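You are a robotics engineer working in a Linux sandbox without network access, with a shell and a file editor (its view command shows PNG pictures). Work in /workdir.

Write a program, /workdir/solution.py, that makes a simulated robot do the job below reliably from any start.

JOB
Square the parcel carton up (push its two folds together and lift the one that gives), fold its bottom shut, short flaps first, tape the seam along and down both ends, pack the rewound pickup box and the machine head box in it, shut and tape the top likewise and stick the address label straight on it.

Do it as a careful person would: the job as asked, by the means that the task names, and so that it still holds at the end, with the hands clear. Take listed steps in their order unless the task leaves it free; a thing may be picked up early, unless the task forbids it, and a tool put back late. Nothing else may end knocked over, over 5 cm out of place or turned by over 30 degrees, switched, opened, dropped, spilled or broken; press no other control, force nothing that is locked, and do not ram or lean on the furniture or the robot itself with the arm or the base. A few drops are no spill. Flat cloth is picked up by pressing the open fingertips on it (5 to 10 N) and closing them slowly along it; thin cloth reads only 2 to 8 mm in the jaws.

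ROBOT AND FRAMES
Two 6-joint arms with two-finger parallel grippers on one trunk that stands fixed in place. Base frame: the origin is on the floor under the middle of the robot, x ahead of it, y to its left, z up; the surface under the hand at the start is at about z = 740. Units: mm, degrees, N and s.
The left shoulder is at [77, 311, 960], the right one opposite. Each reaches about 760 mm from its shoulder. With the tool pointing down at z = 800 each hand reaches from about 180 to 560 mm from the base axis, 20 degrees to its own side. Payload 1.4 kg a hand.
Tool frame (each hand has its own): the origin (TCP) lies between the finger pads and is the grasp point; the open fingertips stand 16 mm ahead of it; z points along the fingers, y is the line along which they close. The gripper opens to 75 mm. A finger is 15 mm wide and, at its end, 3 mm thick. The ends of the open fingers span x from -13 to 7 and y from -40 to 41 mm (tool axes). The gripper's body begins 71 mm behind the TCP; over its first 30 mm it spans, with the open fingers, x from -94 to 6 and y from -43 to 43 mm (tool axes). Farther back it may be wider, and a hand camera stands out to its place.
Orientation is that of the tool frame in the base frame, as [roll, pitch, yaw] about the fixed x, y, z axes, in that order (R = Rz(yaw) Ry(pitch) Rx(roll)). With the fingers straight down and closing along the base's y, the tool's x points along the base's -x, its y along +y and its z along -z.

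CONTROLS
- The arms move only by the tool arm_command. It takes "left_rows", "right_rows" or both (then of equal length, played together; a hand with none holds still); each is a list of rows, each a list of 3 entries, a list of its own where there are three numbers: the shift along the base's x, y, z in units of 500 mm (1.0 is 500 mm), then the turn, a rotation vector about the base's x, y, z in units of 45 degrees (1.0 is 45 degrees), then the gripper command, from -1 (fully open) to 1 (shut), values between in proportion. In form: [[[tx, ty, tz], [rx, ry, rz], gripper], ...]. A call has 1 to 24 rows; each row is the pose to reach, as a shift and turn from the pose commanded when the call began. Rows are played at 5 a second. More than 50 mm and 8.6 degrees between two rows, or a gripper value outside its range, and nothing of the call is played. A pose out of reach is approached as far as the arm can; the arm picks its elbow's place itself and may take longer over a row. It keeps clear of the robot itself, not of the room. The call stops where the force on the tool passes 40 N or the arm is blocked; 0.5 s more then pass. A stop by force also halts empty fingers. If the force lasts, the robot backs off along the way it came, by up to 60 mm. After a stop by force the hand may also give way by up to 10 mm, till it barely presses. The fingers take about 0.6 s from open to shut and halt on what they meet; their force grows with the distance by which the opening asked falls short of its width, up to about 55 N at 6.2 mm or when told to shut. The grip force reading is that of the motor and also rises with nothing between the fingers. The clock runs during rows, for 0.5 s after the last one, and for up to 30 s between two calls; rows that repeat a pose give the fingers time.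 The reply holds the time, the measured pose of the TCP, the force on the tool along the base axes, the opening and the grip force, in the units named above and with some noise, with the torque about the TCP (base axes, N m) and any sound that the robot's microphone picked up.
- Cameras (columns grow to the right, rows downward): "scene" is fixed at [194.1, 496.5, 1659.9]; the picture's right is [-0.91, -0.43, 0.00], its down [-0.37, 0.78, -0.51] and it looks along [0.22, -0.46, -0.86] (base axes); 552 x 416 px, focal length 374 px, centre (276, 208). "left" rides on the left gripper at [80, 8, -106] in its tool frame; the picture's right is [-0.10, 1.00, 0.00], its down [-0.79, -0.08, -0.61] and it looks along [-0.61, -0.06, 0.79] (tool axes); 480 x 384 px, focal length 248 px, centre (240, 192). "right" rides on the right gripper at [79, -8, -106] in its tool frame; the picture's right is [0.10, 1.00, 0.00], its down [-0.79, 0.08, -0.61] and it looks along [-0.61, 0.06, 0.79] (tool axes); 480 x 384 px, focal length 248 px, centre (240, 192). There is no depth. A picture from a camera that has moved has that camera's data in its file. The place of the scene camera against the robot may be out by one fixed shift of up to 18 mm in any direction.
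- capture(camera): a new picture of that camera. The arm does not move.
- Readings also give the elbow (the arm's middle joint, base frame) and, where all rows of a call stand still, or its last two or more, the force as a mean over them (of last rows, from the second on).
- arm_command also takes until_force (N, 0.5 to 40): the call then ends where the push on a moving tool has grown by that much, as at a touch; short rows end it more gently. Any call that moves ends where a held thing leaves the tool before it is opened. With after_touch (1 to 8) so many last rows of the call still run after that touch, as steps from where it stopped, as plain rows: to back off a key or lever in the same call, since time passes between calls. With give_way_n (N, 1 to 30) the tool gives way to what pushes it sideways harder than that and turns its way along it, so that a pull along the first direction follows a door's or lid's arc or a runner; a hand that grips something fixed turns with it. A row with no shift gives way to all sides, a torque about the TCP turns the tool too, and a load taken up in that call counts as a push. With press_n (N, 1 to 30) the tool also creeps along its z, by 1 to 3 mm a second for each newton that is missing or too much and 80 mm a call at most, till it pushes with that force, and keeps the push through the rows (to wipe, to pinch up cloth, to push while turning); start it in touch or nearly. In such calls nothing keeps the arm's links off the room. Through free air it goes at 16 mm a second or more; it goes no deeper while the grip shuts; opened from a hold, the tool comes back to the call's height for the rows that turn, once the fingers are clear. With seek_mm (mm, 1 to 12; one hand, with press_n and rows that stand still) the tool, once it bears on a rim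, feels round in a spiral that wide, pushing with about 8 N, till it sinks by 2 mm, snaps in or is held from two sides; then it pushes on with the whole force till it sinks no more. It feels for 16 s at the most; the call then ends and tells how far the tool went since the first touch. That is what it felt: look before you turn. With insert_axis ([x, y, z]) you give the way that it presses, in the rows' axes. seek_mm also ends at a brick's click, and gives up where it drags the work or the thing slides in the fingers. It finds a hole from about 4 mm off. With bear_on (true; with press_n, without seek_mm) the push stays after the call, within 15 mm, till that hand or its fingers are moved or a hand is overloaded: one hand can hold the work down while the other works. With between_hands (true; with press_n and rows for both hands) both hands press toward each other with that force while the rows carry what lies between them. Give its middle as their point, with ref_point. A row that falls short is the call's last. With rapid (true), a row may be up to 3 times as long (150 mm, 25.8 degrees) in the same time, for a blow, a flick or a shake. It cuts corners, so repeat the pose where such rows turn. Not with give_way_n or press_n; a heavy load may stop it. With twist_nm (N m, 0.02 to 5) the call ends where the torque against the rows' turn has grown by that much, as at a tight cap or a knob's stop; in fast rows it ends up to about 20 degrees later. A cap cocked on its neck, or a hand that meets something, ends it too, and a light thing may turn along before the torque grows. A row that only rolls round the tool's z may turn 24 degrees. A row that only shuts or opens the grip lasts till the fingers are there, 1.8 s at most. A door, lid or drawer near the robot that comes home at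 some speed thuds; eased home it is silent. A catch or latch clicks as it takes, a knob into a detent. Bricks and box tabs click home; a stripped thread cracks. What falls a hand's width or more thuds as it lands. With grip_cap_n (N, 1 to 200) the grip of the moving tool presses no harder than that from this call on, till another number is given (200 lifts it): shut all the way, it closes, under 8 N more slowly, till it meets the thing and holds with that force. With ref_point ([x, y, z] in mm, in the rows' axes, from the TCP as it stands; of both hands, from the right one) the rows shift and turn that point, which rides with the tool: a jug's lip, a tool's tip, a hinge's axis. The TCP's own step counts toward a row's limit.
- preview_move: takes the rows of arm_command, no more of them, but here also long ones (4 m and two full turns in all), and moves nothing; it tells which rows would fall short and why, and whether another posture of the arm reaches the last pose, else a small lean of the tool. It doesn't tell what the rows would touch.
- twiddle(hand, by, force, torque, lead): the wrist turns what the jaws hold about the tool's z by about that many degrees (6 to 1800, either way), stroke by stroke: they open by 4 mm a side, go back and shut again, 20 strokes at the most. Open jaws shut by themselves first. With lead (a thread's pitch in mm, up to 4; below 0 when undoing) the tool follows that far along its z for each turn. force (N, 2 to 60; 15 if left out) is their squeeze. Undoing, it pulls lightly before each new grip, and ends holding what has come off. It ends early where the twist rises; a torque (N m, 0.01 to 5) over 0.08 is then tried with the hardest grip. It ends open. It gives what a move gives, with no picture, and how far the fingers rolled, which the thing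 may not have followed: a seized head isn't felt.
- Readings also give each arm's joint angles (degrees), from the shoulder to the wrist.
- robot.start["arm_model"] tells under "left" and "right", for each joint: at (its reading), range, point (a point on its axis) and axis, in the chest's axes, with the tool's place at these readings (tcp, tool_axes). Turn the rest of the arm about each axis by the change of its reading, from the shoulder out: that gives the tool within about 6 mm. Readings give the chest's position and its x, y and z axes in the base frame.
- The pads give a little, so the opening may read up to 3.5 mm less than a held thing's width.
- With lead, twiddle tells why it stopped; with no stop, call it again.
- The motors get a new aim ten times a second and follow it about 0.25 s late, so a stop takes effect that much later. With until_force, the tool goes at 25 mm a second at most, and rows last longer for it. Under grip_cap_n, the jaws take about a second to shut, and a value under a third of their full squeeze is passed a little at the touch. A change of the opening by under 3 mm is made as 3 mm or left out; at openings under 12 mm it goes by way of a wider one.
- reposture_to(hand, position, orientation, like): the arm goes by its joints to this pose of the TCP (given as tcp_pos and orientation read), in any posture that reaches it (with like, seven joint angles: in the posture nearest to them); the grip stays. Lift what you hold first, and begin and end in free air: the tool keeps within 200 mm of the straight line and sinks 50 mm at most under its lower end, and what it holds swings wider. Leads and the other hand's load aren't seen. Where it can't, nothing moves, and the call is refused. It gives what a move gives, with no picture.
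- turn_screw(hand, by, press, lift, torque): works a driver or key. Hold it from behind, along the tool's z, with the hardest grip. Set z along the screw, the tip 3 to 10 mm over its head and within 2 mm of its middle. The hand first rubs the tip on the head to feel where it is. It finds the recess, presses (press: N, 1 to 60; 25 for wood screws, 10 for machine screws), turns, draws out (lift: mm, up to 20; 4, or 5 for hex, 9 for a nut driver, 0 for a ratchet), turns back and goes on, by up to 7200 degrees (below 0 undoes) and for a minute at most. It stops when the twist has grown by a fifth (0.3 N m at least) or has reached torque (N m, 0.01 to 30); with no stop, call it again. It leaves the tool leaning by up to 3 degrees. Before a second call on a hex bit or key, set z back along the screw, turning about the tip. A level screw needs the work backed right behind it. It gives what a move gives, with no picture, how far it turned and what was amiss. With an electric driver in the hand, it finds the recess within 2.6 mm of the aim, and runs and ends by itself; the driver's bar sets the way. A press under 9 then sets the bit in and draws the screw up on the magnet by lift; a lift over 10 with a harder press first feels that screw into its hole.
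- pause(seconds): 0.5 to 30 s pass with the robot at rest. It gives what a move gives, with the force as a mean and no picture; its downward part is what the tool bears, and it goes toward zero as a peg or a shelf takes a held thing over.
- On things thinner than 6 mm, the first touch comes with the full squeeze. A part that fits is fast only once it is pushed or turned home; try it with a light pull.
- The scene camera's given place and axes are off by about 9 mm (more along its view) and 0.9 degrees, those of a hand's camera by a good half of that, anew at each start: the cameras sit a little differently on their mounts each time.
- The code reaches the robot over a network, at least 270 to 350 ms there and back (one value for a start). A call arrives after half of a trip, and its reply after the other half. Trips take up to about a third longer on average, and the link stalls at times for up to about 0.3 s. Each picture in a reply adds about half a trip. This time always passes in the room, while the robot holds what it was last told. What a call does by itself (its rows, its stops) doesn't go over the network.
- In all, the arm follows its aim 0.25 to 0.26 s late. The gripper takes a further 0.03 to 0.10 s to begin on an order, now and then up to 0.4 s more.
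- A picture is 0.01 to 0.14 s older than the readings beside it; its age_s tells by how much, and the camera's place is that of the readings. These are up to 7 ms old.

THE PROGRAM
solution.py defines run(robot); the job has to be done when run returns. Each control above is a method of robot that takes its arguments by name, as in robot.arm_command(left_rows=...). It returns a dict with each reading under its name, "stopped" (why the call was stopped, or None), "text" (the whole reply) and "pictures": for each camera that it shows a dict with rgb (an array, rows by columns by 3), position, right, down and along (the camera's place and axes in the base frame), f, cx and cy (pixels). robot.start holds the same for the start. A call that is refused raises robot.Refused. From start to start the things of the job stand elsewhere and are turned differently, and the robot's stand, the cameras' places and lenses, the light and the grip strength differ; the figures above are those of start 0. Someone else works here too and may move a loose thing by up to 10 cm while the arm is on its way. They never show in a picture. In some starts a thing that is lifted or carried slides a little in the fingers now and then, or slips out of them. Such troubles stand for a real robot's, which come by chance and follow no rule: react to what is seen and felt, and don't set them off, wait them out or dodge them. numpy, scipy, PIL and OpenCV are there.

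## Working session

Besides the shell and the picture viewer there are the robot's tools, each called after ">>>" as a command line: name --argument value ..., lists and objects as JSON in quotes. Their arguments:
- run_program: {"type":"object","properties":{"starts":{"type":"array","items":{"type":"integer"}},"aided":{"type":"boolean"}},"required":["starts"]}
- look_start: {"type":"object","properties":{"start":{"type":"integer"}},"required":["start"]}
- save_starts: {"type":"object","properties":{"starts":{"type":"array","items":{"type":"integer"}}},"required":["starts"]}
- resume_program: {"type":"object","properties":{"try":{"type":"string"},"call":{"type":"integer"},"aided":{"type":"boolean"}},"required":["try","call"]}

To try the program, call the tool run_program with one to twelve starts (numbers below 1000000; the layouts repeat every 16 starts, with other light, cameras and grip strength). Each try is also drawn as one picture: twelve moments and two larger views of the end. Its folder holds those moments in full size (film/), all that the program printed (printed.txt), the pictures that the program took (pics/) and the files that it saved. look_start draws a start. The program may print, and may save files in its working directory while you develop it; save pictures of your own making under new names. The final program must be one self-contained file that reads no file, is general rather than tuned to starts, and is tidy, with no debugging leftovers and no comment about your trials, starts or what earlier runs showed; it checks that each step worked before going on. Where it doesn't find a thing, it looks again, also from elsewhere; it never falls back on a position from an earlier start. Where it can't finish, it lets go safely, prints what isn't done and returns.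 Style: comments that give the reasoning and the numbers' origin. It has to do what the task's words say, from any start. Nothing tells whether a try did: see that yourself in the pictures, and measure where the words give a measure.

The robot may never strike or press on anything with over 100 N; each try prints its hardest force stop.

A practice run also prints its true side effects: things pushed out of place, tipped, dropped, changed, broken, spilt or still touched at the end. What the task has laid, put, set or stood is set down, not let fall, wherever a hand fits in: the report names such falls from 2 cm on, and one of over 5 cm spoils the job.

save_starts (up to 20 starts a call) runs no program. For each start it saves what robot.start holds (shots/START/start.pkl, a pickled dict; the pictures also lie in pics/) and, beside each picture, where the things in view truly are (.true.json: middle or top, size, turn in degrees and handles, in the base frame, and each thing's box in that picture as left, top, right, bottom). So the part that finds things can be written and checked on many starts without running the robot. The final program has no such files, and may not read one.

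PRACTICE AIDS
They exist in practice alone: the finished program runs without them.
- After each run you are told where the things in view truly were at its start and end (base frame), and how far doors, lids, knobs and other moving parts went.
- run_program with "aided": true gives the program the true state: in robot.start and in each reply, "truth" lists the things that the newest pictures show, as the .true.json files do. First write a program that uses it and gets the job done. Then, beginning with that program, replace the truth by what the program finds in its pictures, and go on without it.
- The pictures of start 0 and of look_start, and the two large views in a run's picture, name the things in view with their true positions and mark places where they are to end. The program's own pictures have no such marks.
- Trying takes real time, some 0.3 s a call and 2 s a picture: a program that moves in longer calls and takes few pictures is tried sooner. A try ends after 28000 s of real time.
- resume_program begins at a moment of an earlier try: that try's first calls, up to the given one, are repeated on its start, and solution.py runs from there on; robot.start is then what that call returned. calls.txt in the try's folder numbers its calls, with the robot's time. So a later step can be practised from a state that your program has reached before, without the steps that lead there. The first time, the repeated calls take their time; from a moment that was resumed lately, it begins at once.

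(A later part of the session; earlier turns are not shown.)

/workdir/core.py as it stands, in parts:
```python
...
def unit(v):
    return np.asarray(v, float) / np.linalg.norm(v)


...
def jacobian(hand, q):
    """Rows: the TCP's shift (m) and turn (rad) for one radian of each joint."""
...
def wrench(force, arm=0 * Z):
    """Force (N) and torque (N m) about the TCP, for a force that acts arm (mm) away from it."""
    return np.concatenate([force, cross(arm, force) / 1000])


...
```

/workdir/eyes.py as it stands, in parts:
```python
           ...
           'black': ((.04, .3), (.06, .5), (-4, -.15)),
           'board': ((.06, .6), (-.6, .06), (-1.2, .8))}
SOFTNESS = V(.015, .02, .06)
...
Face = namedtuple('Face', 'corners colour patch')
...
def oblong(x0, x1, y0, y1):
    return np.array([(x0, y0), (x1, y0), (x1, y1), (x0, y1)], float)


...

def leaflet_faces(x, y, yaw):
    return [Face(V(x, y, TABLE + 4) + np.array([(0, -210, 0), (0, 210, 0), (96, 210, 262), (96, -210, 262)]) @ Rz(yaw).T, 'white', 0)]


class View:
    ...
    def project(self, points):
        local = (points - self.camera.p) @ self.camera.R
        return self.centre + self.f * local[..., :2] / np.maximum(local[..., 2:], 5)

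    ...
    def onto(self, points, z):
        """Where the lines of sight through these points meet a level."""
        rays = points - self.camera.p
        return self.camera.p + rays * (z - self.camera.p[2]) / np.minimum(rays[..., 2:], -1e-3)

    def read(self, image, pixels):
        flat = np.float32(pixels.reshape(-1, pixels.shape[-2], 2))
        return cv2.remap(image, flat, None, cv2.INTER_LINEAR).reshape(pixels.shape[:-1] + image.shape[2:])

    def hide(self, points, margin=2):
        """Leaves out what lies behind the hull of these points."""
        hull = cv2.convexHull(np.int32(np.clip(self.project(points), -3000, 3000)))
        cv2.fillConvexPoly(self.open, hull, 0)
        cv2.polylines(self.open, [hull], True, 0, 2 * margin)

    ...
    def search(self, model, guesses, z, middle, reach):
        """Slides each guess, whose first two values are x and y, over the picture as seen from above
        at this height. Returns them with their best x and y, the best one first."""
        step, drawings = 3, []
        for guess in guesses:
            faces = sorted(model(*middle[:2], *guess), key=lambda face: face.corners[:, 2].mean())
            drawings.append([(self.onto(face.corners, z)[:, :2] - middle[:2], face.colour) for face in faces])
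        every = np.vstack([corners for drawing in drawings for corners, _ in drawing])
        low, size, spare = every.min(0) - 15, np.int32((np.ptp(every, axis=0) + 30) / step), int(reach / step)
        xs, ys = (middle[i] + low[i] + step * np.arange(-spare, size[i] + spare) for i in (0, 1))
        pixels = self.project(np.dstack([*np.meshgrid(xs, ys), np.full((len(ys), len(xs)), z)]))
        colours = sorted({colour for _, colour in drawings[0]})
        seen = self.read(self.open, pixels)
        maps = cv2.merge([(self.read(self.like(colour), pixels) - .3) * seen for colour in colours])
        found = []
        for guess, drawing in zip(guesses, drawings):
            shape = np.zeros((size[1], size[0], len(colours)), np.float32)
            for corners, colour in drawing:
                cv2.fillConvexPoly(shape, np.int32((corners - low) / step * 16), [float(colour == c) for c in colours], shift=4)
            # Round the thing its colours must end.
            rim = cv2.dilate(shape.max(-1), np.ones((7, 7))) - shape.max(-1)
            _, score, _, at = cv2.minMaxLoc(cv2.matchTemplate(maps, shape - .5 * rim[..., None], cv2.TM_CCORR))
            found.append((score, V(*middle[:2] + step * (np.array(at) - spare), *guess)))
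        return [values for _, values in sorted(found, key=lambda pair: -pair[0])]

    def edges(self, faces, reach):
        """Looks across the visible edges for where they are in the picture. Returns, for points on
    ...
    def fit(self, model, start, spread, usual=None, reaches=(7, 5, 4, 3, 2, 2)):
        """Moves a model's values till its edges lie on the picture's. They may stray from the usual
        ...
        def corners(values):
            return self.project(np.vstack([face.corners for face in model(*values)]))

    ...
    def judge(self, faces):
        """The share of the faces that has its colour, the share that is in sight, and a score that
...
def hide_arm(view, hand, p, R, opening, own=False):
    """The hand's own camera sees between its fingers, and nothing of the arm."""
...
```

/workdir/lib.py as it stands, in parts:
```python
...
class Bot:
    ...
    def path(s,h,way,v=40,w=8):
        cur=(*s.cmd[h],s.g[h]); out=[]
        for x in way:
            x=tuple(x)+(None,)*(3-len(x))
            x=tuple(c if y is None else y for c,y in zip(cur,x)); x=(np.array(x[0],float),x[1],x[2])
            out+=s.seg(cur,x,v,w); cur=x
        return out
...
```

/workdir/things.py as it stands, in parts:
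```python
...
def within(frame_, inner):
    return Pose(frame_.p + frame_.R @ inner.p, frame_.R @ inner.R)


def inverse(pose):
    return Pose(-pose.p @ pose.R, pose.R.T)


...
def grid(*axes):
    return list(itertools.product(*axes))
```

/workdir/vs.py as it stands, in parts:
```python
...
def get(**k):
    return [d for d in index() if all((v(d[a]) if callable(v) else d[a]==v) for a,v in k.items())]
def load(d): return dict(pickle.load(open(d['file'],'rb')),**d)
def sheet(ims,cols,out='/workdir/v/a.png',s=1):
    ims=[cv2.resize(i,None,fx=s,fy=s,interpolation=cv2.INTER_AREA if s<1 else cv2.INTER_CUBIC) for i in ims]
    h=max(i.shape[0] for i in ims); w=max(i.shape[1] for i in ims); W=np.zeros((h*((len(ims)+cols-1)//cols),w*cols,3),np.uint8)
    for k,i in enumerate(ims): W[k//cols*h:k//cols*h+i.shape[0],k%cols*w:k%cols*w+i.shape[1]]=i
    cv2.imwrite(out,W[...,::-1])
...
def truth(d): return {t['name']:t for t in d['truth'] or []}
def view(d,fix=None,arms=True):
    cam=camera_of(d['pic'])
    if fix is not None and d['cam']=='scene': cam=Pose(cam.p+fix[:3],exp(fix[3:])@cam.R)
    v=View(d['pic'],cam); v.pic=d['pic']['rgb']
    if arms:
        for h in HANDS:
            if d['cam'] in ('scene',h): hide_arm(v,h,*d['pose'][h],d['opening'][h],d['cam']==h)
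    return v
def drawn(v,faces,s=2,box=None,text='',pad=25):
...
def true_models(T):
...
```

View /workdir/v/a.png

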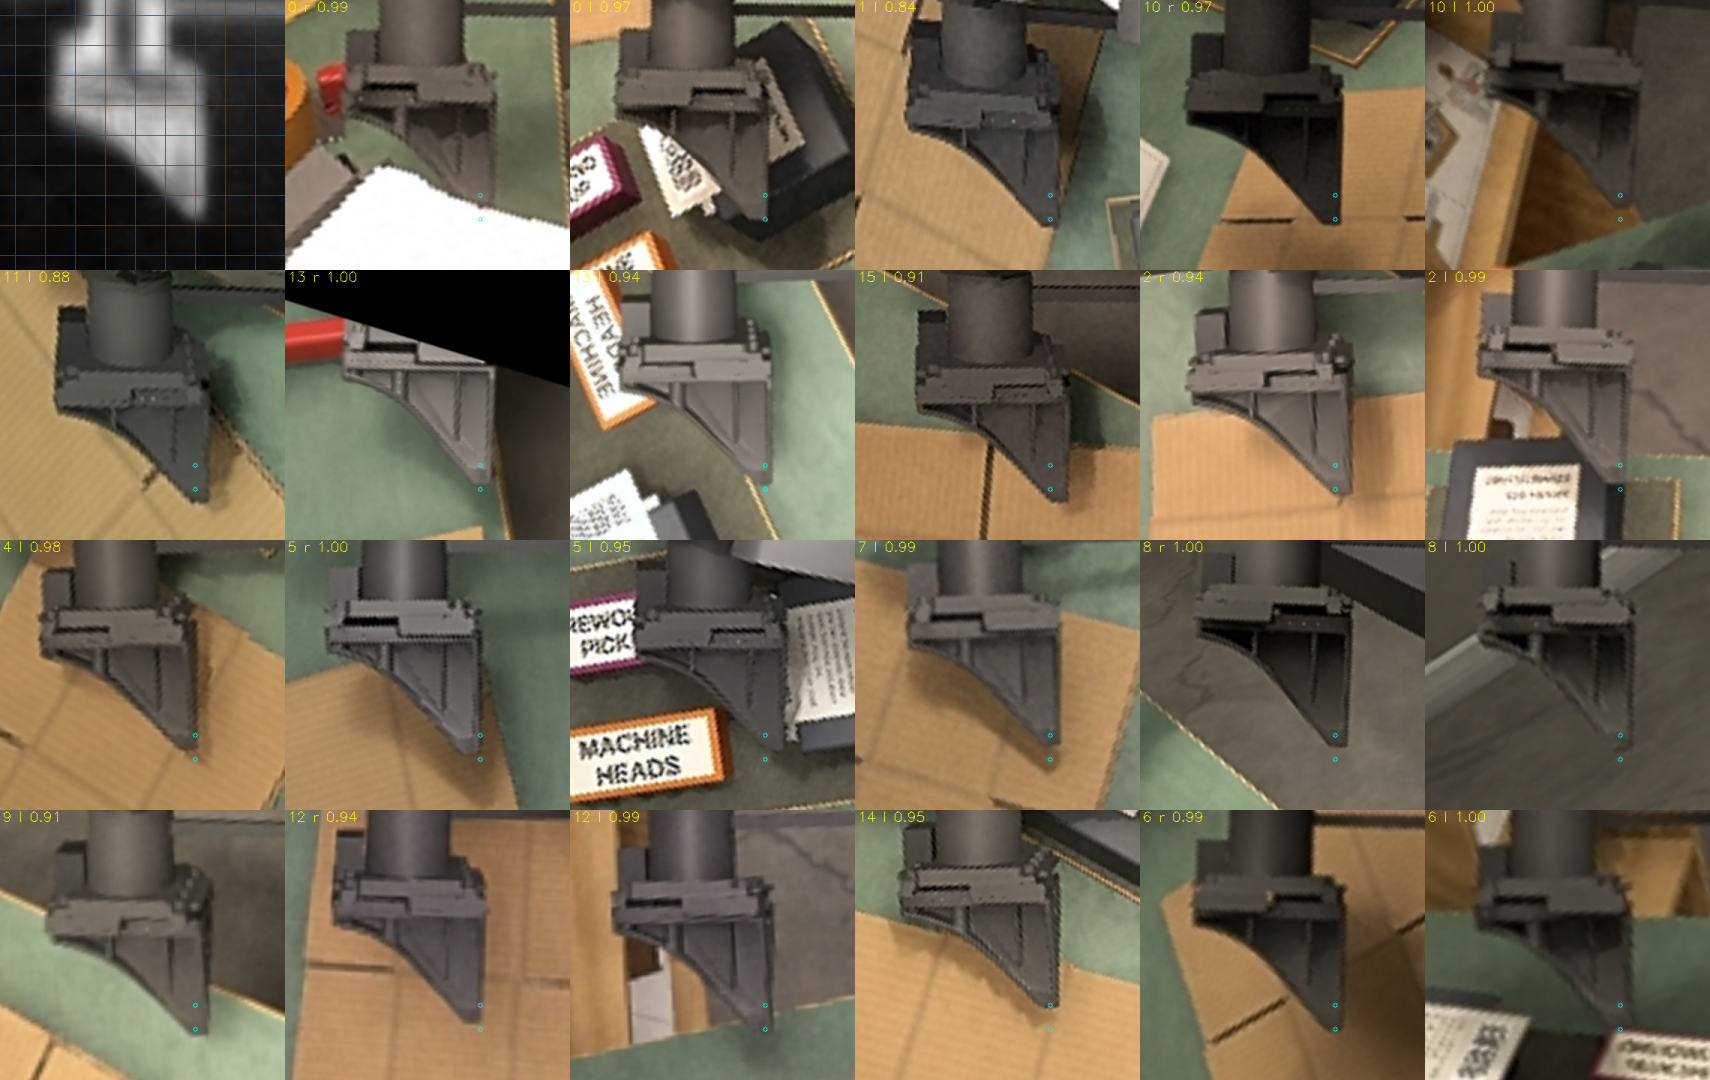

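```bash
cd /workdir; python3 - <<'E'
s=open('eyes.py').read()
s=s.replace("""           'board':""","""           'grey': ((.06, .3), (.05, .5), (-4, .4)),
           'board':""")
s=s.replace('''def leaflet_faces''','''def finger_faces(z, R, x, y, turn):
    """The shut fingers, seen from their flat side, with their tip at x, y, z."""
    parts = [[(6, 16), (-4, 16), (-45, -25), (-45, -60), (8, -60)], [(-45, -25), (-62, -37), (-62, -60), (-45, -60)],
             [(-62, -37), (-92, -50), (-92, -60), (-62, -60)], oblong(-92, 8, -80, -60), oblong(-72, -16, -125, -80)]
    return [Face(V(x, y, z) + (np.insert(part, 1, 0, 1) - TIP) @ (R @ exp(Y * turn)).T, 'grey', 0) for part in parts]


def leaflet_faces''')
open('eyes.py','w').write(s)
E
cat > v4.py <<'E'
from vs import *
np.set_printoptions(precision=1,suppress=True,linewidth=200)
FIX=pickle.load(open('v/fix.pkl','rb'))
D=get(cam='scene',tag=lambda t:t.startswith('fingers')); ims=[]; O={}
for d in D:
    d=load(d); h=d['tag'].split()[1]; v=view(d,FIX[d['k']],False); p,R=d['pose'][h]; tip=p+R@TIP
    hide_arm(v,OTHER[h],*d['pose'][OTHER[h]],75)
    m=functools.partial(finger_faces,tip[2],R)
    g=v.search(m,[(0,)],tip[2],tip,45)[0]
    v.hide(p+np.array(grid((-110,30),(-43,43),(-62,-140)))@R.T+V(*(g-tip)[:2],0),1)
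    f=v.fit(m,g,(10,10,4),reaches=(4,3,2,2))
    e=V(*f.values[:2],tip[2])-tip; ray=unit(tip-v.camera.p); e-=ray*(e@ray)
    O.setdefault(d['k'],[]).append((h,tip,R,e,f,v.project(V(*f.values[:2],tip[2])),ray))
    ims.append(drawn(v,[m(*f.values)[:3]],3,'auto',f"{d['k']}{h[0]} {f.outline:.2f} {f.inside:.2f}"))
for k in sorted(O): print(k,*[f"{h[0]}{e.round().astype(int)}t{f.values[2]:.0f}"+('' if f.outline>.75 and f.seen>.35 else f'?{f.outline:.1f}') for h,tip,R,e,f,uv,ray in O[k]])
pickle.dump(O,open('v/fingers.pkl','wb'))
sheet(ims[2::4],8,s=.5)
E
python3 v4.py
```

```text
0 r[  2 -22  21]t-0?0.0 r[-1 -9  9]t0?0.2 r[ 39 -16  22]t0?0.0 l[4 1 0]t0?0.7 l[-2 -3  1]t0 l[ 6 -7  4]t-0?0.5
1 r[ 6 -8  6]t0 r[  7 -10   6]t-0 r[ 15 -15   8]t-0?0.8 l[ 3 -1  1]t0?0.9 l[-2 -6  0]t1?0.9 l[ 1 -7  0]t0?0.7
2 r[ 0 -1  0]t1?0.7 r[ 1 -2  0]t1 r[ 2 -4 -1]t0?0.6 l[4 9 3]t-0 l[ 1 12  5]t0?0.7 l[ 1 12  8]t0?0.3
4 r[-5 -6 -1]t-0?1.0 r[-3 -8  0]t0?0.6 r[-4 -7 -1]t0 l[12  6  4]t1 l[6 1 3]t0 l[ 9 -9  1]t0?0.6
5 r[  9 -10   7]t0?0.7 r[  7 -10   6]t1 r[  8 -14   6]t-0 l[-8 -2 -1]t1?0.9 l[-6 -3 -1]t0?1.0 l[-8 -3 -2]t1?0.9
6 r[ 2 15  8]t-1?0.5 r[ 0 11  7]t0?0.5 r[-3 10  6]t0?0.5 l[6 5 6]t0 l[0 2 2]t-0 l[3 4 5]t-0?0.7
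7 r[ 0 -2  0]t-0?0.9 r[-6 -1 -1]t-0 r[-1 -1  0]t-0?1.0 l[ 0 14  2]t1 l[ 3 10  4]t-1 l[ 5 10  6]t-0?0.7
8 r[-11  10  11]t1?0.4 r[-11  14  23]t0?0.1 r[-13  12  20]t1?0.3 l[-35  11  25]t0?0.0 l[-5 10 19]t0?0.1 l[35  3 -3]t0?0.0
9 r[  0 -10   5]t1?0.8 r[-6 -9  4]t0?0.6 r[  7 -29   9]t-0?0.2 l[3 1 0]t1?0.8 l[ 0 -4  1]t0?0.7 l[-2  2  0]t-0?1.0
10 r[5 4 6]t0?0.6 r[11  4  8]t1?0.5 r[-3 20 18]t0?0.3 l[-1  8  7]t1?0.5 l[-4 14 13]t-0?0.4 l[-5 13 17]t1?0.3
11 r[ 7 -3  4]t0?0.7 r[ 7 -7  5]t-0 r[ 4 -8  3]t1?0.8 l[7 5 0]t0?1.0 l[ 3 -2  1]t1?0.8 l[ 6 -4  1]t1?0.8
12 r[ 9 -7  3]t0?0.7 r[ 6 -6  1]t-0?1.0 r[ 5 -7  0]t0?0.9 l[8 6 2]t0?0.6 l[7 6 4]t0?0.8 l[4 1 1]t0?0.5
13 r[-2 -8  4]t0 r[-2 -5  2]t-1 r[ 1 -8  2]t0?0.7 l[ 3 10 -3]t1?0.8 l[3 5 0]t1?0.9 l[0 3 0]t1
14 r[-4 -3 -1]t-0 r[-1 -5  0]t-1 r[-2 -3 -1]t-0?1.0 l[ 9 11  2]t-0 l[8 7 4]t1 l[9 0 2]t-0
15 r[ 3 -5  3]t0?0.7 r[-1 -2  1]t-0 r[ 1 -8  3]t-0 l[ 5  7 -2]t-1?0.9 l[2 2 0]t1 l[ 2 -1  0]t-0?0.9
```

View /workdir/v/a.png

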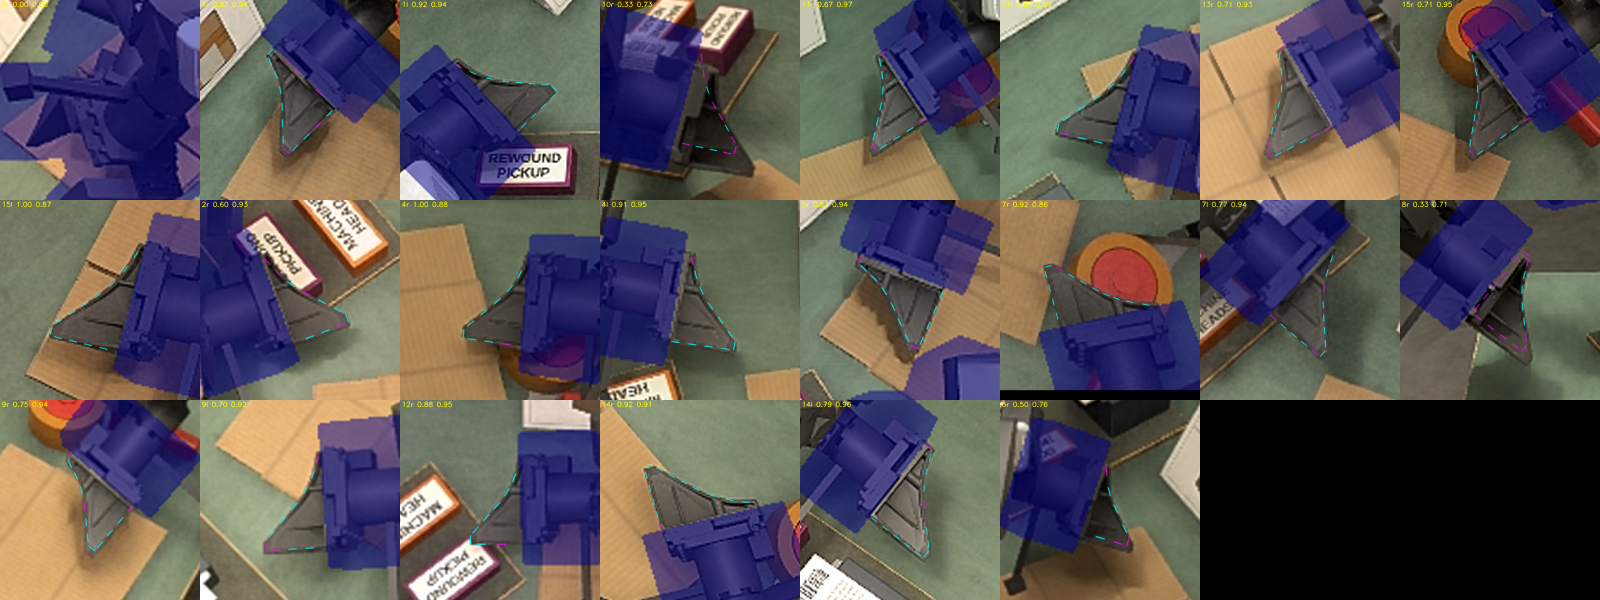

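```bash
cd /workdir; cat > v5.py <<'E'
from vs import *
import json
np.set_printoptions(precision=1,suppress=True,linewidth=200)
D=get(cam=lambda c:c!='scene',run=lambda r:r in(76,79,89),step=lambda s:s in('survey','turn gun','square'))
out=[]
for d in D:
    d=load(d); h=d['cam']; T=truth(d)
    if any(t.get('now',0)>4 for n,t in T.items() if 'wall' in n and 'back' not in n) or d['tag'] in('gun taken','find'): continue
    v=view(d); M=true_models(T); cam=v.camera; obs=[]
    for n,(model,tv) in M.items():
        z=model(*tv)[0].corners[:,2].max()
        f=v.fit(model,v.search(model,[(tv[2]+a,) for a in (-6,-3,0,3,6)],z,tv,60)[0],(30,30,15),reaches=(12,9,6,4))
        if f.seen>.3 and f.inside>.55: obs.append((model(*tv)[0].corners,v.project(model(*f.values)[0].corners),model(*tv)))
    if not obs or sum(len(o[2]) for o in obs)<12: continue
    def res(x):
        v.camera=Pose(cam.p+x[:3],exp(x[3:])@cam.R); return np.r_[np.concatenate([(v.project(P).mean(0)-uv.mean(0)).ravel() for P,uv,_ in obs]),x[:3]/8,x[3:]/3]
    x=least_squares(res,np.zeros(6),loss='soft_l1').x; v.camera=c1=Pose(cam.p+x[:3],exp(x[3:])@cam.R)
    F0=[Face(f.corners,f.colour,f.patch+100*i) for i,o in enumerate(obs) for f in o[2]]
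    def world(*y):
        y=np.array(y); Rr=exp(y[3:]/5); return [f._replace(corners=(f.corners-c1.p-y[:3])@Rr+c1.p) for f in F0]
    f=v.fit(world,np.zeros(6),(15,15,15,20,20,20),reaches=(14,10,8,6,5,4,3,2,2))
    ct=Pose(c1.p+f.values[:3],exp(f.values[3:]/5)@c1.R)
    p,R=d['pose'][h]; tcp=within(ct,within(inverse(cam),Pose(p,R)))
    if f.outline>.7: out.append((d['k'],h,d['tag'],p,R,tcp,len(obs),f.outline))
pickle.dump(out,open('v/hand.pkl','wb'))
E
time python3 v5.py; python3 - <<'E'
import sys; sys.path.insert(0,'/workdir')
from vs import *
np.set_printoptions(precision=1,suppress=True,linewidth=200)
out=pickle.load(open('/workdir/v/hand.pkl','rb')); print(len(out))
for k,h,tag,p,R,t,n,o in sorted(out,key=lambda o:o[:2]):
    if k in(1,5,13,7,14):
        q=ik(h,p,R)[0]; print(k,h[0],tag[:9].ljust(9),n,'q',q.round().astype(int),'dp',(t.p-p).round().astype(int),'rot(tool)',log(R.T@t.R),'dq',ik(h,*t)[0]-q)
E
```

```text
Traceback (most recent call last):
  File "/workdir/v5.py", line 12, in <module>
    f=v.fit(model,v.search(model,[(tv[2]+a,) for a in (-6,-3,0,3,6)],z,tv,60)[0],(30,30,15),reaches=(12,9,6,4))
                  ~~~~~~~~^^^^^^^^^^^^^^^^^^^^^^^^^^^^^^^^^^^^^^^^^^^^^^^^^^^
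  File "/workdir/eyes.py", line 161, in search
    pixels = self.project(np.dstack([*np.meshgrid(xs, ys), np.full((len(ys), len(xs)), z)]))
                                      ~~~~~~~~~~~^^^^^^^^
numpy._core._exceptions._ArrayMemoryError: Unable to allocate 5.26 TiB for an array with shape (982512, 735469) and data type float64

real	0m6.773s
user	0m6.866s
sys	0m0.099s
Traceback (most recent call last):
  File "<stdin>", line 4, in <module>
FileNotFoundError: [Errno 2] No such file or directory: '/workdir/v/hand.pkl'
```

```bash
cd /workdir; python3 - <<'E'
s=open('eyes.py').read()
s=s.replace("drawings.append([(self.onto(face.corners, z)[:, :2] - middle[:2], face.colour) for face in faces])","drawings.append([(np.clip(self.onto(face.corners, z)[:, :2] - middle[:2], -600, 600), face.colour) for face in faces])")
open('eyes.py','w').write(s)
s=open('v5.py').read()
s=s.replace("        z=model(*tv)[0].corners[:,2].max()\n","        z=model(*tv)[0].corners[:,2].max()\n        if v.judge(model(*tv))[1]<.25 or cam.p[2]<z+60: continue\n")
open('v5.py','w').write(s)
E
time python3 v5.py; cat > v6.py <<'E'
from vs import *
np.set_printoptions(precision=1,suppress=True,linewidth=200)
out=pickle.load(open('/workdir/v/hand.pkl','rb')); print(len(out))
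for k,h,tag,p,R,t,n,o in sorted(out,key=lambda o:o[:2]):
    if k in(1,5,13,7):
        q=ik(h,p,R)[0]; print(k,h[0],tag[:9].ljust(9),n,'q',q.round().astype(int),'dp',(t.p-p).round().astype(int),'rot(tool)',log(R.T@t.R),'dq',ik(h,*t)[0]-q)
E
python3 v6.py
```

```text
188
1 l board     3 q [-50  12  95  59  27  95] dp [6 0 4] rot(tool) [0.3 2.4 4.4] dq [-0.1  0.5 -0.3 -0.1  2.5  4.3]
1 l fingers l 2 q [ 18  24 133 -16 -72 -26] dp [-4 -9 -5] rot(tool) [-1.3 -0.6  3.6] dq [-1.7 -1.5  3.5 -5.6  2.5 -0.3]
1 l confirm g 2 q [20 -2 99 73  0  0] dp [-11   2   2] rot(tool) [-0.8  0.4  4.1] dq [ 0.  -1.8  1.3  0.9  0.8  4.1]
1 l confirm c 1 q [-43  60  55  52  -3 -51] dp [-3  4 -8] rot(tool) [-2.8 -0.4  4.7] dq [-0.8  2.2 -2.9  2.5  2.3  4. ]
1 l confirm g 2 q [20 -2 99 73  0  0] dp [-11   4   0] rot(tool) [-0.6  0.5  4. ] dq [ 0.4 -1.5  1.4  0.5  0.6  4.5]
1 l confirm c 1 q [-41  58  58  54  -8 -49] dp [-2  6 -4] rot(tool) [-3.   1.   3.8] dq [-0.3  2.9 -5.2  5.2  1.4  3.9]
1 l confirm g 2 q [20 -2 99 73  0  0] dp [-11   3   0] rot(tool) [-0.6  0.5  4. ] dq [ 0.4 -1.5  1.5  0.4  0.6  4.5]
1 l confirm c 2 q [20 -2 99 73  0  0] dp [-10   3   0] rot(tool) [-0.6  0.6  4. ] dq [ 0.4 -1.3  1.4  0.5  0.5  4.4]
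1 l confirm c 2 q [20 -2 99 73  0  0] dp [-10   3   0] rot(tool) [-0.6  0.5  4. ] dq [ 0.4 -1.4  1.5  0.5  0.5  4.5]
1 l confirm c 1 q [-44  60  58  42 -14 -57] dp [ -5   3 -10] rot(tool) [-3.  -1.1  3.5] dq [-1.1  1.1 -1.1  1.7  2.9  2.9]
1 r flat      1 q [ 30  -6 120  58 -28 -86] dp [  0 -11  -1] rot(tool) [-2.3 -3.8 -0.9] dq [-4.1 -0.3 -1.4  2.1  4.5 -4.4]
1 r confirm g 2 q [-50  53  60  63   9 -72] dp [-4  6 10] rot(tool) [-1.5 -2.4  0.6] dq [-0.9 -1.5  0.4  2.1  2.8 -0.5]
1 r gun put   1 q [-54  60  48  69  10 -74] dp [-1  7 10] rot(tool) [-2.  -1.8  0.2] dq [-0.5 -0.2 -2.   3.8  2.3 -0.5]
1 r confirm c 1 q [-32  56  65  70  13 -40] dp [5 0 3] rot(tool) [-3.7 -0.7  0.6] dq [-0.9  3.4 -6.4  5.2  3.1 -0.8]
1 r confirm g 2 q [-49  53  61  63   9 -72] dp [-3  7 10] rot(tool) [-1.5 -2.6  0.3] dq [-0.8 -1.6  0.7  1.8  2.9 -0.6]
1 r gun put   1 q [-54  60  48  70   9 -74] dp [1 7 9] rot(tool) [-2.6 -1.8  0.2] dq [-0.3  1.3 -4.5  5.3  2.5 -0.4]
1 r confirm c 1 q [-33  59  57  72  19 -40] dp [ 6 -2  1] rot(tool) [-3.8 -0.6  0.6] dq [-0.9  5.4 -9.7  6.8  3.1 -1.1]
1 r confirm g 2 q [-49  52  62  63   9 -72] dp [-2  7  9] rot(tool) [-1.6 -2.4  0.3] dq [-0.7 -1.4  0.4  2.   2.8 -0.6]
1 r gun put   1 q [-59  58  52  67   9 -69] dp [2 7 9] rot(tool) [-3.5 -1.7 -0.1] dq [-0.4  2.1 -6.1  6.8  2.8 -1. ]
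1 r confirm c 1 q [-38  27 117  42  -5 -38] dp [ 6 13  2] rot(tool) [-3.7 -1.3 -0.1] dq [ 0.6  0.  -0.8  2.1  3.8  0.6]
1 r confirm c 1 q [-36  61  52  71  12 -46] dp [1 0 3] rot(tool) [-2.9 -1.4  1.5] dq [-1.   2.4 -4.8  3.8  2.9  0.2]
5 l board     4 q [-46   5 104  59  27  92] dp [-7 -5  3] rot(tool) [-2.8  1.  -1.8] dq [-2.  -2.1  2.4 -2.4  1.4 -2.5]
5 l fingers l 1 q [-31  55  97 -18 -69 -34] dp [-8 -9 -8] rot(tool) [-0.1  0.2  1.4] dq [-1.5  0.8  1.  -3.8  1.1 -0.8]
5 l confirm c 2 q [-32  59  57  57 -10 -37] dp [-4 -1  0] rot(tool) [-0.3 -1.  -1. ] dq [-0.5 -1.8  3.3 -2.1  0.9 -1.6]
5 l confirm c 1 q [-34  60  57  53 -22 -25] dp [-5 -2 -4] rot(tool) [-0.2 -1.7 -0.1] dq [-0.7 -2.5  5.5 -4.8  1.  -1.4]
5 r gun       1 q [ -18   34   72   58  -26 -100] dp [-2  1 -3] rot(tool) [-4.3 -3.7 -0.3] dq [-0.9  4.3 -8.8  9.4  3.2  0.9]
5 r flat      1 q [ 35   7 107  54 -27 -92] dp [ -3 -21  -8] rot(tool) [-3.5 -3.1 -0.1] dq [-4.2 -0.4  0.4  2.2  3.7 -2.9]
5 r fingers r 2 q [-19  18 122  48  63 -23] dp [  9 -10   6] rot(tool) [-3.6 -0.   3.4] dq [-2.2  5.8 -6.2  8.6  2.8 -5. ]
5 r confirm g 1 q [-39  56  55  60   5 -33] dp [-4 15  7] rot(tool) [-4.2  1.   1.9] dq [-0.1  0.3 -2.1  4.9  3.   1.4]
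5 r gun put   2 q [-45  58  52  68   9 -75] dp [-5 12  8] rot(tool) [-3.2 -1.5  1.6] dq [-0.2  0.1 -1.9  4.7  2.3  0.9]
5 r confirm c 1 q [-22  59  60  72  21 -28] dp [ 3  5 -1] rot(tool) [-4.2  0.3  2. ] dq [-0.6  3.8 -5.6  4.4  3.4  0.5]
5 r confirm g 1 q [-39  57  54  61   5 -33] dp [-3 14  7] rot(tool) [-4.6  1.3  1.8] dq [-0.1  1.1 -3.7  6.1  3.2  1.2]
5 r gun put   1 q [-49  57  54  66   8 -68] dp [-1 16  6] rot(tool) [-4.7 -0.6  2.2] dq [ 0.3  2.1 -5.3  7.4  2.3  1.7]
5 r confirm c 1 q [-40  44  89  63  27 -33] dp [7 6 8] rot(tool) [-3.7  0.1  2. ] dq [-0.   1.9 -3.6  4.   3.1  0.9]
7 l board     3 q [-17  34  66  65  26 100] dp [ 7 -5 -1] rot(tool) [ 1.7 -1.5  1.3] dq [ 0.   4.3 -7.8  5.6 -1.1  0.4]
7 l fingers l 1 q [-11  55  60  42 -62 -10] dp [ 9  6 -7] rot(tool) [ 1.   1.1 -0.5] dq [ 0.9  5.3 -8.4  6.7 -1.5  3.1]
7 l fingers l 4 q [ 15  32 104  45 -64  15] dp [1 9 4] rot(tool) [ 1.2 -0.4 -0. ] dq [ 1.5  1.2 -2.3  4.  -1.2  3.3]
7 l confirm g 4 q [ 0 -2 99 73  0  0] dp [-2  4  4] rot(tool) [1.2 1.  0.3] dq [ 1.6  0.8 -1.6  1.9 -1.4  1.8]
7 l confirm c 1 q [-18  37 106  15 -29 -38] dp [ 0  7 -7] rot(tool) [ 0.4  1.2 -0.6] dq [ 1.3  1.5 -0.3  0.3 -1.5  1.2]
7 l confirm g 2 q [20 -1 99 73  0  0] dp [-5 -1  6] rot(tool) [ 1.2  0.7 -0.4] dq [ 1.1 -0.2 -1.   2.  -1.4  0.7]
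7 l confirm c 1 q [-20  40  95  31 -19 -36] dp [ 2 12  0] rot(tool) [-0.2  2.3  0.3] dq [ 1.9  1.5 -2.6  3.9 -1.6  3. ]
7 r flat      1 q [ 0 20 89 64 27 89] dp [ -3 -12   1] rot(tool) [-2.  -1.3  4.6] dq [-1.4 -3.1  3.6 -2.  -1.2  4. ]
7 r fingers r 1 q [-26  43 129 -45  66  41] dp [-3 -3  0] rot(tool) [ 0.8 -1.3  5.4] dq [-0.7  0.   1.3 -1.4 -0.9  5.3]
7 r fingers r 3 q [-22  30 119  57  74 -27] dp [  2 -12  -7] rot(tool) [0.  2.1 4.3] dq [-1.6  6.5 -6.1 10.4 -1.9 -6.4]
7 r confirm c 2 q [-12  62  54  70  24 -26] dp [-1 -3 -4] rot(tool) [ 0.4 -0.2  4.2] dq [-0.5  0.2  0.7 -1.1 -0.4  3.7]
7 r confirm c 2 q [-12  62  51  66  27 -23] dp [-6 -5 -5] rot(tool) [ 0.3 -0.8  4.3] dq [-1.  -1.9  5.2 -3.7  0.   3.6]
13 l board     3 q [-16  28  74  62  26  99] dp [  5  -5 -12] rot(tool) [ 0.9 -1.4  0.4] dq [-0.1  2.4 -1.5  0.5 -1.2 -0.3]
13 l confirm g 2 q [50 -1 99 73  0  0] dp [1 4 1] rot(tool) [ 1.5  0.8 -0.4] dq [ 1.3  1.5 -1.8  1.1 -1.7  0.9]
13 l confirm c 1 q [-24  34 102  26   1 -21] dp [ 2 11 -3] rot(tool) [-0.6  2.2 -0.6] dq [ 1.7  1.4 -1.9  2.8 -0.8  1.1]
13 l confirm g 2 q [50 -2 99 73  0  0] dp [-1  4  0] rot(tool) [ 1.6  0.6 -0.4] dq [ 1.6  1.1 -1.   0.5 -1.8  1.2]
13 l confirm g 2 q [50 -2 99 73  0  0] dp [-1  4 -1] rot(tool) [ 1.6  0.7 -0.5] dq [ 1.7  1.2 -1.1  0.6 -1.9  1.2]
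13 l confirm c 2 q [50 -2 98 73  0  0] dp [-1  4  0] rot(tool) [ 1.5  0.6 -0.5] dq [ 1.7  1.1 -1.2  0.7 -1.8  1.2]
13 l confirm c 1 q [-29  45  86  26 -13 -37] dp [ 3 11 -7] rot(tool) [-1.4  1.7 -1.8] dq [ 1.4  1.8 -2.   2.8 -0.5  0.1]
13 r gun       1 q [ -1  30  78  56 -26 -99] dp [ 6 -5 -1] rot(tool) [-0.7 -2.6  0.8] dq [-1.4  2.3 -4.7  3.   2.8 -0.2]
13 r flat      1 q [ 6 25 81 66 27 91] dp [-1 -9 -2] rot(tool) [-0.5  0.7 -0.6] dq [-1.5 -0.3  1.4 -0.8  0.9 -2. ]
13 r fingers r 3 q [-19  18 122  48  63 -24] dp [ 5 -9 -1] rot(tool) [-0.8 -0.7 -0. ] dq [-1.6  2.3 -2.3  2.6  0.7 -3. ]
13 r gun put   2 q [-31  53  61  63   9 -70] dp [ 2 -2  2] rot(tool) [ 0.8 -0.7  0.6] dq [-0.2 -0.6  0.5 -0.9  0.3  0.6]
13 r confirm c 2 q [-14  43  95  49  35 -13] dp [  6  -4 -10] rot(tool) [-1.3 -1.2 -0.9] dq [-0.8  1.9 -0.6 -1.8  1.4 -1.3]
13 r gun put   2 q [-41  58  51  70  10 -81] dp [ 1 -3  2] rot(tool) [ 0.8 -0.9  0.4] dq [-0.4 -0.4  0.2 -0.7  0.7  0.2]
numpy/_core/fromnumeric.py:3860: RuntimeWarning: Mean of empty slice.
  return _methods._mean(a, axis=axis, dtype=dtype,
numpy/_core/_methods.py:136: RuntimeWarning: invalid value encountered in divide
  ret = um.true_divide(

real	0m52.079s
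user	0m51.944s
sys	0m0.200s
```

```bash
cd /workdir; python3 - <<'E'
s=open('v5.py').read()
s=s.replace("    if f.outline>.7: out.append((d['k'],h,d['tag'],p,R,tcp,len(obs),f.outline))","""    if f.outline>.7:
        v.camera=ct; w,n,o,sure,part=v.edges(F0,3); P=w@np.vstack([f.corners for f in F0]); ok=part&(sure>.25)&(abs(o)<2.5)&((P-ct.p)@ct.R[:,2]>60)
        uv=v.project(P)+n*o[:,None]
        out.append((d['k'],h,d['tag'],p,R,tcp,len(obs),f.outline,within(inverse(Pose(p,R)),cam),P[ok],(uv[ok]-v.centre)/v.f,n[ok],d['run']))""")
open('v5.py','w').write(s)
E
python3 -W ignore v5.py; cat > v7.py <<'E'
from vs import *
import sys
np.set_printoptions(precision=1,suppress=True,linewidth=200)
out=pickle.load(open('/workdir/v/hand.pkl','rb'))
G={}
for o in out:
    L=G.setdefault(o[:2],[]); q=ik(o[1],o[3],o[4])[0]
    if len(o[9])>25 and all(abs(q-x[0]).max()>6 for x in L): L.append((q,o))
G={k:L for k,L in G.items() if len(L)>=4}
def torque(h,q):
    p,R=fk(h,q); J=jacobian(h,q); return J.T@wrench(-Z*8,R@V(-35,0,-110))
def camres(h,q,o,dq,m,sag):
    tcp=Pose(*fk(h,q+dq+sag)); c=within(tcp,o[8]); c=Pose(c.p+tcp.R@m[:3],tcp.R@exp(m[3:])@o[8].R)
    l=(o[9]-c.p)@c.R; return ((l[:,:2]/l[:,2:]-o[10])*o[11]).sum(1)*248
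def fitall(g,usedq=1,verbose=False):
    tot=[]
    for (k,h),L in G.items():
        S=[g[:6]*torque(h,q)+g[6:12]*np.tanh(torque(h,q)/.1) for q,o in L]
        def res(x): return np.concatenate([camres(h,q,o,x[:6]*usedq,x[6:],s)*np.sqrt(20/len(o[9])) for (q,o),s in zip(L,S)]+[x[:6]/V(1,1,1,2,2,3),x[6:9]/3,x[9:]/.35])
        r=least_squares(res,np.zeros(12),method='lm'); tot.append(r.fun)
        if verbose: print(k,h[0],len(L),'dq',r.x[:6],'mount',r.x[6:],'rms px',*[f'{np.sqrt(np.mean(camres(h,q,o,r.x[:6]*usedq,r.x[6:],s)**2)):.1f}' for (q,o),s in zip(L,S)])
    return np.concatenate(tot)
r=fitall(np.zeros(12),1,True); print('cost',r@r)
g=least_squares(lambda g:np.r_[fitall(g),g/2],np.zeros(12),diff_step=1e-2,x_scale=1,max_nfev=4,jac=lambda g:(lambda f0:np.array([(np.r_[fitall(g+e*.1),(g+e*.1)/2]-f0)*10 for e in np.eye(12)]).T)(np.r_[fitall(g),g/2])).x
np.set_printoptions(precision=2); print(g); np.set_printoptions(precision=1)
r=fitall(g,1,True); print('cost',r@r)
E
time python3 v7.py
```

```text
1 r 6 dq [-1.8  0.6 -2.5  4.7  1.9 -1.2] mount [-8.7  2.2 -5.   1.2 -0.4 -0. ] rms px 3.1 2.1 1.8 1.4 2.2 1.5
1 l 5 dq [ 0.8  1.  -2.4  2.7 -0.8  3.7] mount [ 9.2  1.5  9.2 -0.5  0.4  0. ] rms px 2.1 1.9 1.5 2.3 3.1
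10 r 5 dq [ 0.3 -1.6  4.3 -3.9 -2.7  2.8] mount [ -9.3  -2.8 -11.3  -1.9   1.1   0.1] rms px 2.1 1.9 1.0 1.8 1.8
10 l 7 dq [-0.6  0.5  1.  -3.   0.1 -1.1] mount [10.7  9.5 -5.   2.1 -1.3 -0.2] rms px 1.3 1.5 1.7 1.3 2.3 2.7 1.1
13 r 6 dq [-0.9 -0.2  1.4 -1.6  0.9 -0.6] mount [-6.4 -0.6 -4.5  0.4  0.2  0.1] rms px 1.6 1.0 1.7 1.8 2.5 1.0
13 l 4 dq [ 1.8  2.7 -4.1  4.  -3.3  1.1] mount [-1.4  6.4  4.5 -0.9 -0.4 -0.2] rms px 0.8 1.0 1.1 1.1
15 r 4 dq [-1.1  0.3  3.1 -3.4  1.5  1.6] mount [-2.5 10.7 -9.7  1.  -0.2 -0.3] rms px 1.2 2.8 3.4 2.6
2 r 5 dq [ 0.5 -1.3  2.8 -2.1 -2.2  6.1] mount [ 5.8 -0.7 -4.2 -2.4  0.2  0.1] rms px 2.3 1.8 1.8 1.5 1.5
2 l 6 dq [ 1.   2.2 -3.1  2.2 -2.4  1.8] mount [-1.7 -1.9  8.3  0.4  0.5  0.1] rms px 1.0 2.0 1.0 1.5 1.0 0.9
4 r 7 dq [-0.7  1.4  0.1 -3.   0.5 -0.5] mount [  8.8   2.3 -20.1   0.4  -0.4  -0.1] rms px 1.0 1.6 2.4 2.3 1.4 0.8 2.3
4 l 5 dq [ 1.   4.3 -5.8  7.3  0.6  1.3] mount [-14.5  -2.9  -4.7   0.1   2.6   0.1] rms px 3.2 3.1 3.1 2.9 2.1
5 r 8 dq [ 0.1  2.6 -3.3  3.4  0.2  1. ] mount [ -3.6   6.3 -11.9  -1.5  -0.4   0.2] rms px 2.6 5.8 2.1 3.3 3.4 4.9 2.9 2.1
5 l 4 dq [-0.7 -1.4  2.1 -2.   0.1 -1.4] mount [ 0.2  4.9 -0.4 -0.7  0.2 -0.2] rms px 1.6 1.2 0.7 0.6
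7 r 4 dq [ 0.1  0.4 -0.5  0.3 -1.9  4.2] mount [ 4.7 -4.  -2.9 -1.  -0.6  0.2] rms px 1.2 0.9 1.5 1.0
7 l 7 dq [ 0.7  1.7 -2.8  2.9 -1.7  1.9] mount [-1.8  8.2  0.5 -0.  -0.  -0.2] rms px 1.4 1.5 2.4 1.2 1.4 1.9 1.1
8 r 7 dq [ 0.7 -0.7  2.1 -3.6 -2.   1. ] mount [ 4.2 -7.6 -7.7 -0.6  0.1  0.2] rms px 1.1 1.2 2.8 1.0 2.1 2.0 3.2
8 l 8 dq [-0.5  1.2 -1.2  0.   0.5 -1.9] mount [  1.3   0.6 -11.6   0.2  -0.1   0. ] rms px 1.7 0.9 2.3 1.5 2.3 1.6 1.6 1.4
12 r 8 dq [-1.   1.1  0.2  0.3  2.6 -1.5] mount [ -5.3   2.7 -11.2   0.7   1.6  -0.1] rms px 1.6 3.0 1.5 3.3 4.5 2.8 3.8 4.6
14 r 7 dq [-0.6  2.2  0.6 -2.9  0.8 -1.5] mount [  5.1   2.4 -30.2   1.4  -0.3  -0.1] rms px 2.5 2.9 1.8 2.1 3.7 3.0 2.4
14 l 4 dq [ 2.6  6.  -5.2  4.1 -2.8  3.5] mount [-2.4 -6.4 -6.5 -0.5  0.9  0.2] rms px 0.8 1.9 1.7 1.9
6 r 4 dq [ 0.4 -0.8  2.2 -2.1 -1.3  1.1] mount [-4.4  0.1 -1.4 -0.7  0.1  0. ] rms px 0.6 0.9 0.9 1.0
cost 12505.648696694196
[ 0.    0.22 -0.75  0.35 -4.37 -0.69  0.   -0.    0.82  0.62  1.14  1.52]
1 r 6 dq [-1.8 -0.6 -2.1  4.9  3.2 -1.2] mount [-6.2  1.4 -0.2  1.   0.4 -0. ] rms px 2.7 1.6 1.6 1.3 2.1 1.4
1 l 5 dq [ 0.4  0.2 -1.5  2.  -0.2  3.7] mount [ 7.3  0.3  7.2 -0.4  0.5  0. ] rms px 1.4 1.3 1.0 1.7 2.4
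10 r 5 dq [ 0.1 -1.9  3.1 -1.7 -2.   3. ] mount [-8.2 -3.2 -6.3 -1.4  1.   0.1] rms px 2.3 2.0 1.2 1.8 1.9
10 l 7 dq [-0.2 -0.6  1.4 -2.9 -0.6 -1. ] mount [10.3  8.2 -0.2  1.6 -1.3 -0.2] rms px 1.3 1.4 1.9 1.3 2.3 2.4 1.0
13 r 6 dq [-0.4 -0.4  1.2 -1.4  0.4  0.3] mount [-2.6 -1.2 -7.4  0.1  0.   0.1] rms px 1.3 1.4 1.5 1.2 1.6 1.1
13 l 4 dq [ 1.7  0.9 -2.7  3.5 -3.4  0.9] mount [-2.4  6.3  8.6 -1.  -0.3 -0.2] rms px 0.8 0.9 1.0 1.1
15 r 4 dq [-0.3 -0.3  3.2 -3.3  0.5  2.7] mount [ -1.1   5.7 -10.    0.   -0.3  -0.1] rms px 0.8 2.7 2.8 2.0
2 r 5 dq [ 0.1 -1.8  2.1 -0.6 -1.3  6. ] mount [ 5.  -0.  -0.8 -1.8  0.5  0.1] rms px 2.4 1.6 1.6 1.6 1.5
2 l 6 dq [ 1.1  0.4 -0.3  0.2 -2.6  1.7] mount [-0.5 -4.6  4.7 -0.2  0.6  0.2] rms px 0.7 1.1 0.8 0.8 0.9 0.8
4 r 7 dq [-0.3  0.8 -0.7 -1.4 -0.4  0.4] mount [ 10.9  -0.5 -16.9  -0.5  -0.6   0. ] rms px 1.1 1.9 1.5 1.9 2.0 1.0 1.9
4 l 5 dq [ 1.2  2.8 -4.7  6.8  0.2  1.4] mount [-13.5  -4.6  -0.4  -0.3   2.4   0.1] rms px 3.0 2.8 2.6 2.5 1.9
5 r 8 dq [ 0.1  0.6 -1.9  3.8  0.9  1.4] mount [-3.8  2.3 -9.3 -1.3  0.3  0.2] rms px 2.8 5.9 4.4 2.1 2.8 3.3 2.1 3.5
5 l 4 dq [-0.6 -1.6  1.5 -1.3 -0.3 -1.4] mount [ 2.1  4.6  1.1 -0.5 -0.1 -0.1] rms px 1.1 1.2 0.7 0.6
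7 r 4 dq [ 0.4 -0.9  0.2  0.3 -2.7  5.3] mount [ 2.2 -3.8 -5.9 -1.5 -0.2  0.2] rms px 1.0 0.8 1.5 2.1
7 l 7 dq [ 0.5  0.2 -0.4  0.9 -1.4  1.2] mount [-2.1  4.6 -4.7 -0.2  0.3 -0.1] rms px 0.9 1.8 1.7 0.7 1.2 1.5 1.0
8 r 7 dq [ 0.8 -1.3  1.5 -2.4 -2.   1.1] mount [ 4.6 -7.4 -5.4 -0.9  0.2  0.3] rms px 1.1 1.2 2.5 1.1 2.9 1.9 4.0
8 l 8 dq [-0.2 -0.   0.7 -1.7  0.1 -2.3] mount [  2.4  -3.5 -12.9  -0.3   0.1   0.1] rms px 0.9 1.1 2.0 1.1 1.2 1.0 1.2 1.2
12 r 8 dq [-0.7  0.1  0.   1.2  2.  -1. ] mount [-4.   0.6 -5.8 -0.   1.1 -0. ] rms px 1.3 2.9 1.1 2.0 3.4 1.9 3.6 2.9
14 r 7 dq [-1.   0.7  0.9 -2.   1.2 -1.9] mount [  4.8   2.3 -21.9   1.1  -0.5  -0.1] rms px 1.6 2.0 1.8 1.8 2.9 2.5 1.6
14 l 4 dq [ 2.6  4.3 -3.9  3.7 -3.   3.4] mount [-3.6 -5.7 -2.9 -0.6  1.   0.2] rms px 0.8 1.9 1.7 1.8
6 r 4 dq [ 0.1 -1.6  2.5 -1.9 -0.9  0.8] mount [-6.7  1.9  0.7 -0.3  0.3 -0. ] rms px 0.7 0.9 1.1 1.1
cost 9825.204515071358
real	0m56.272s
user	0m56.896s
sys	0m0.047s
```

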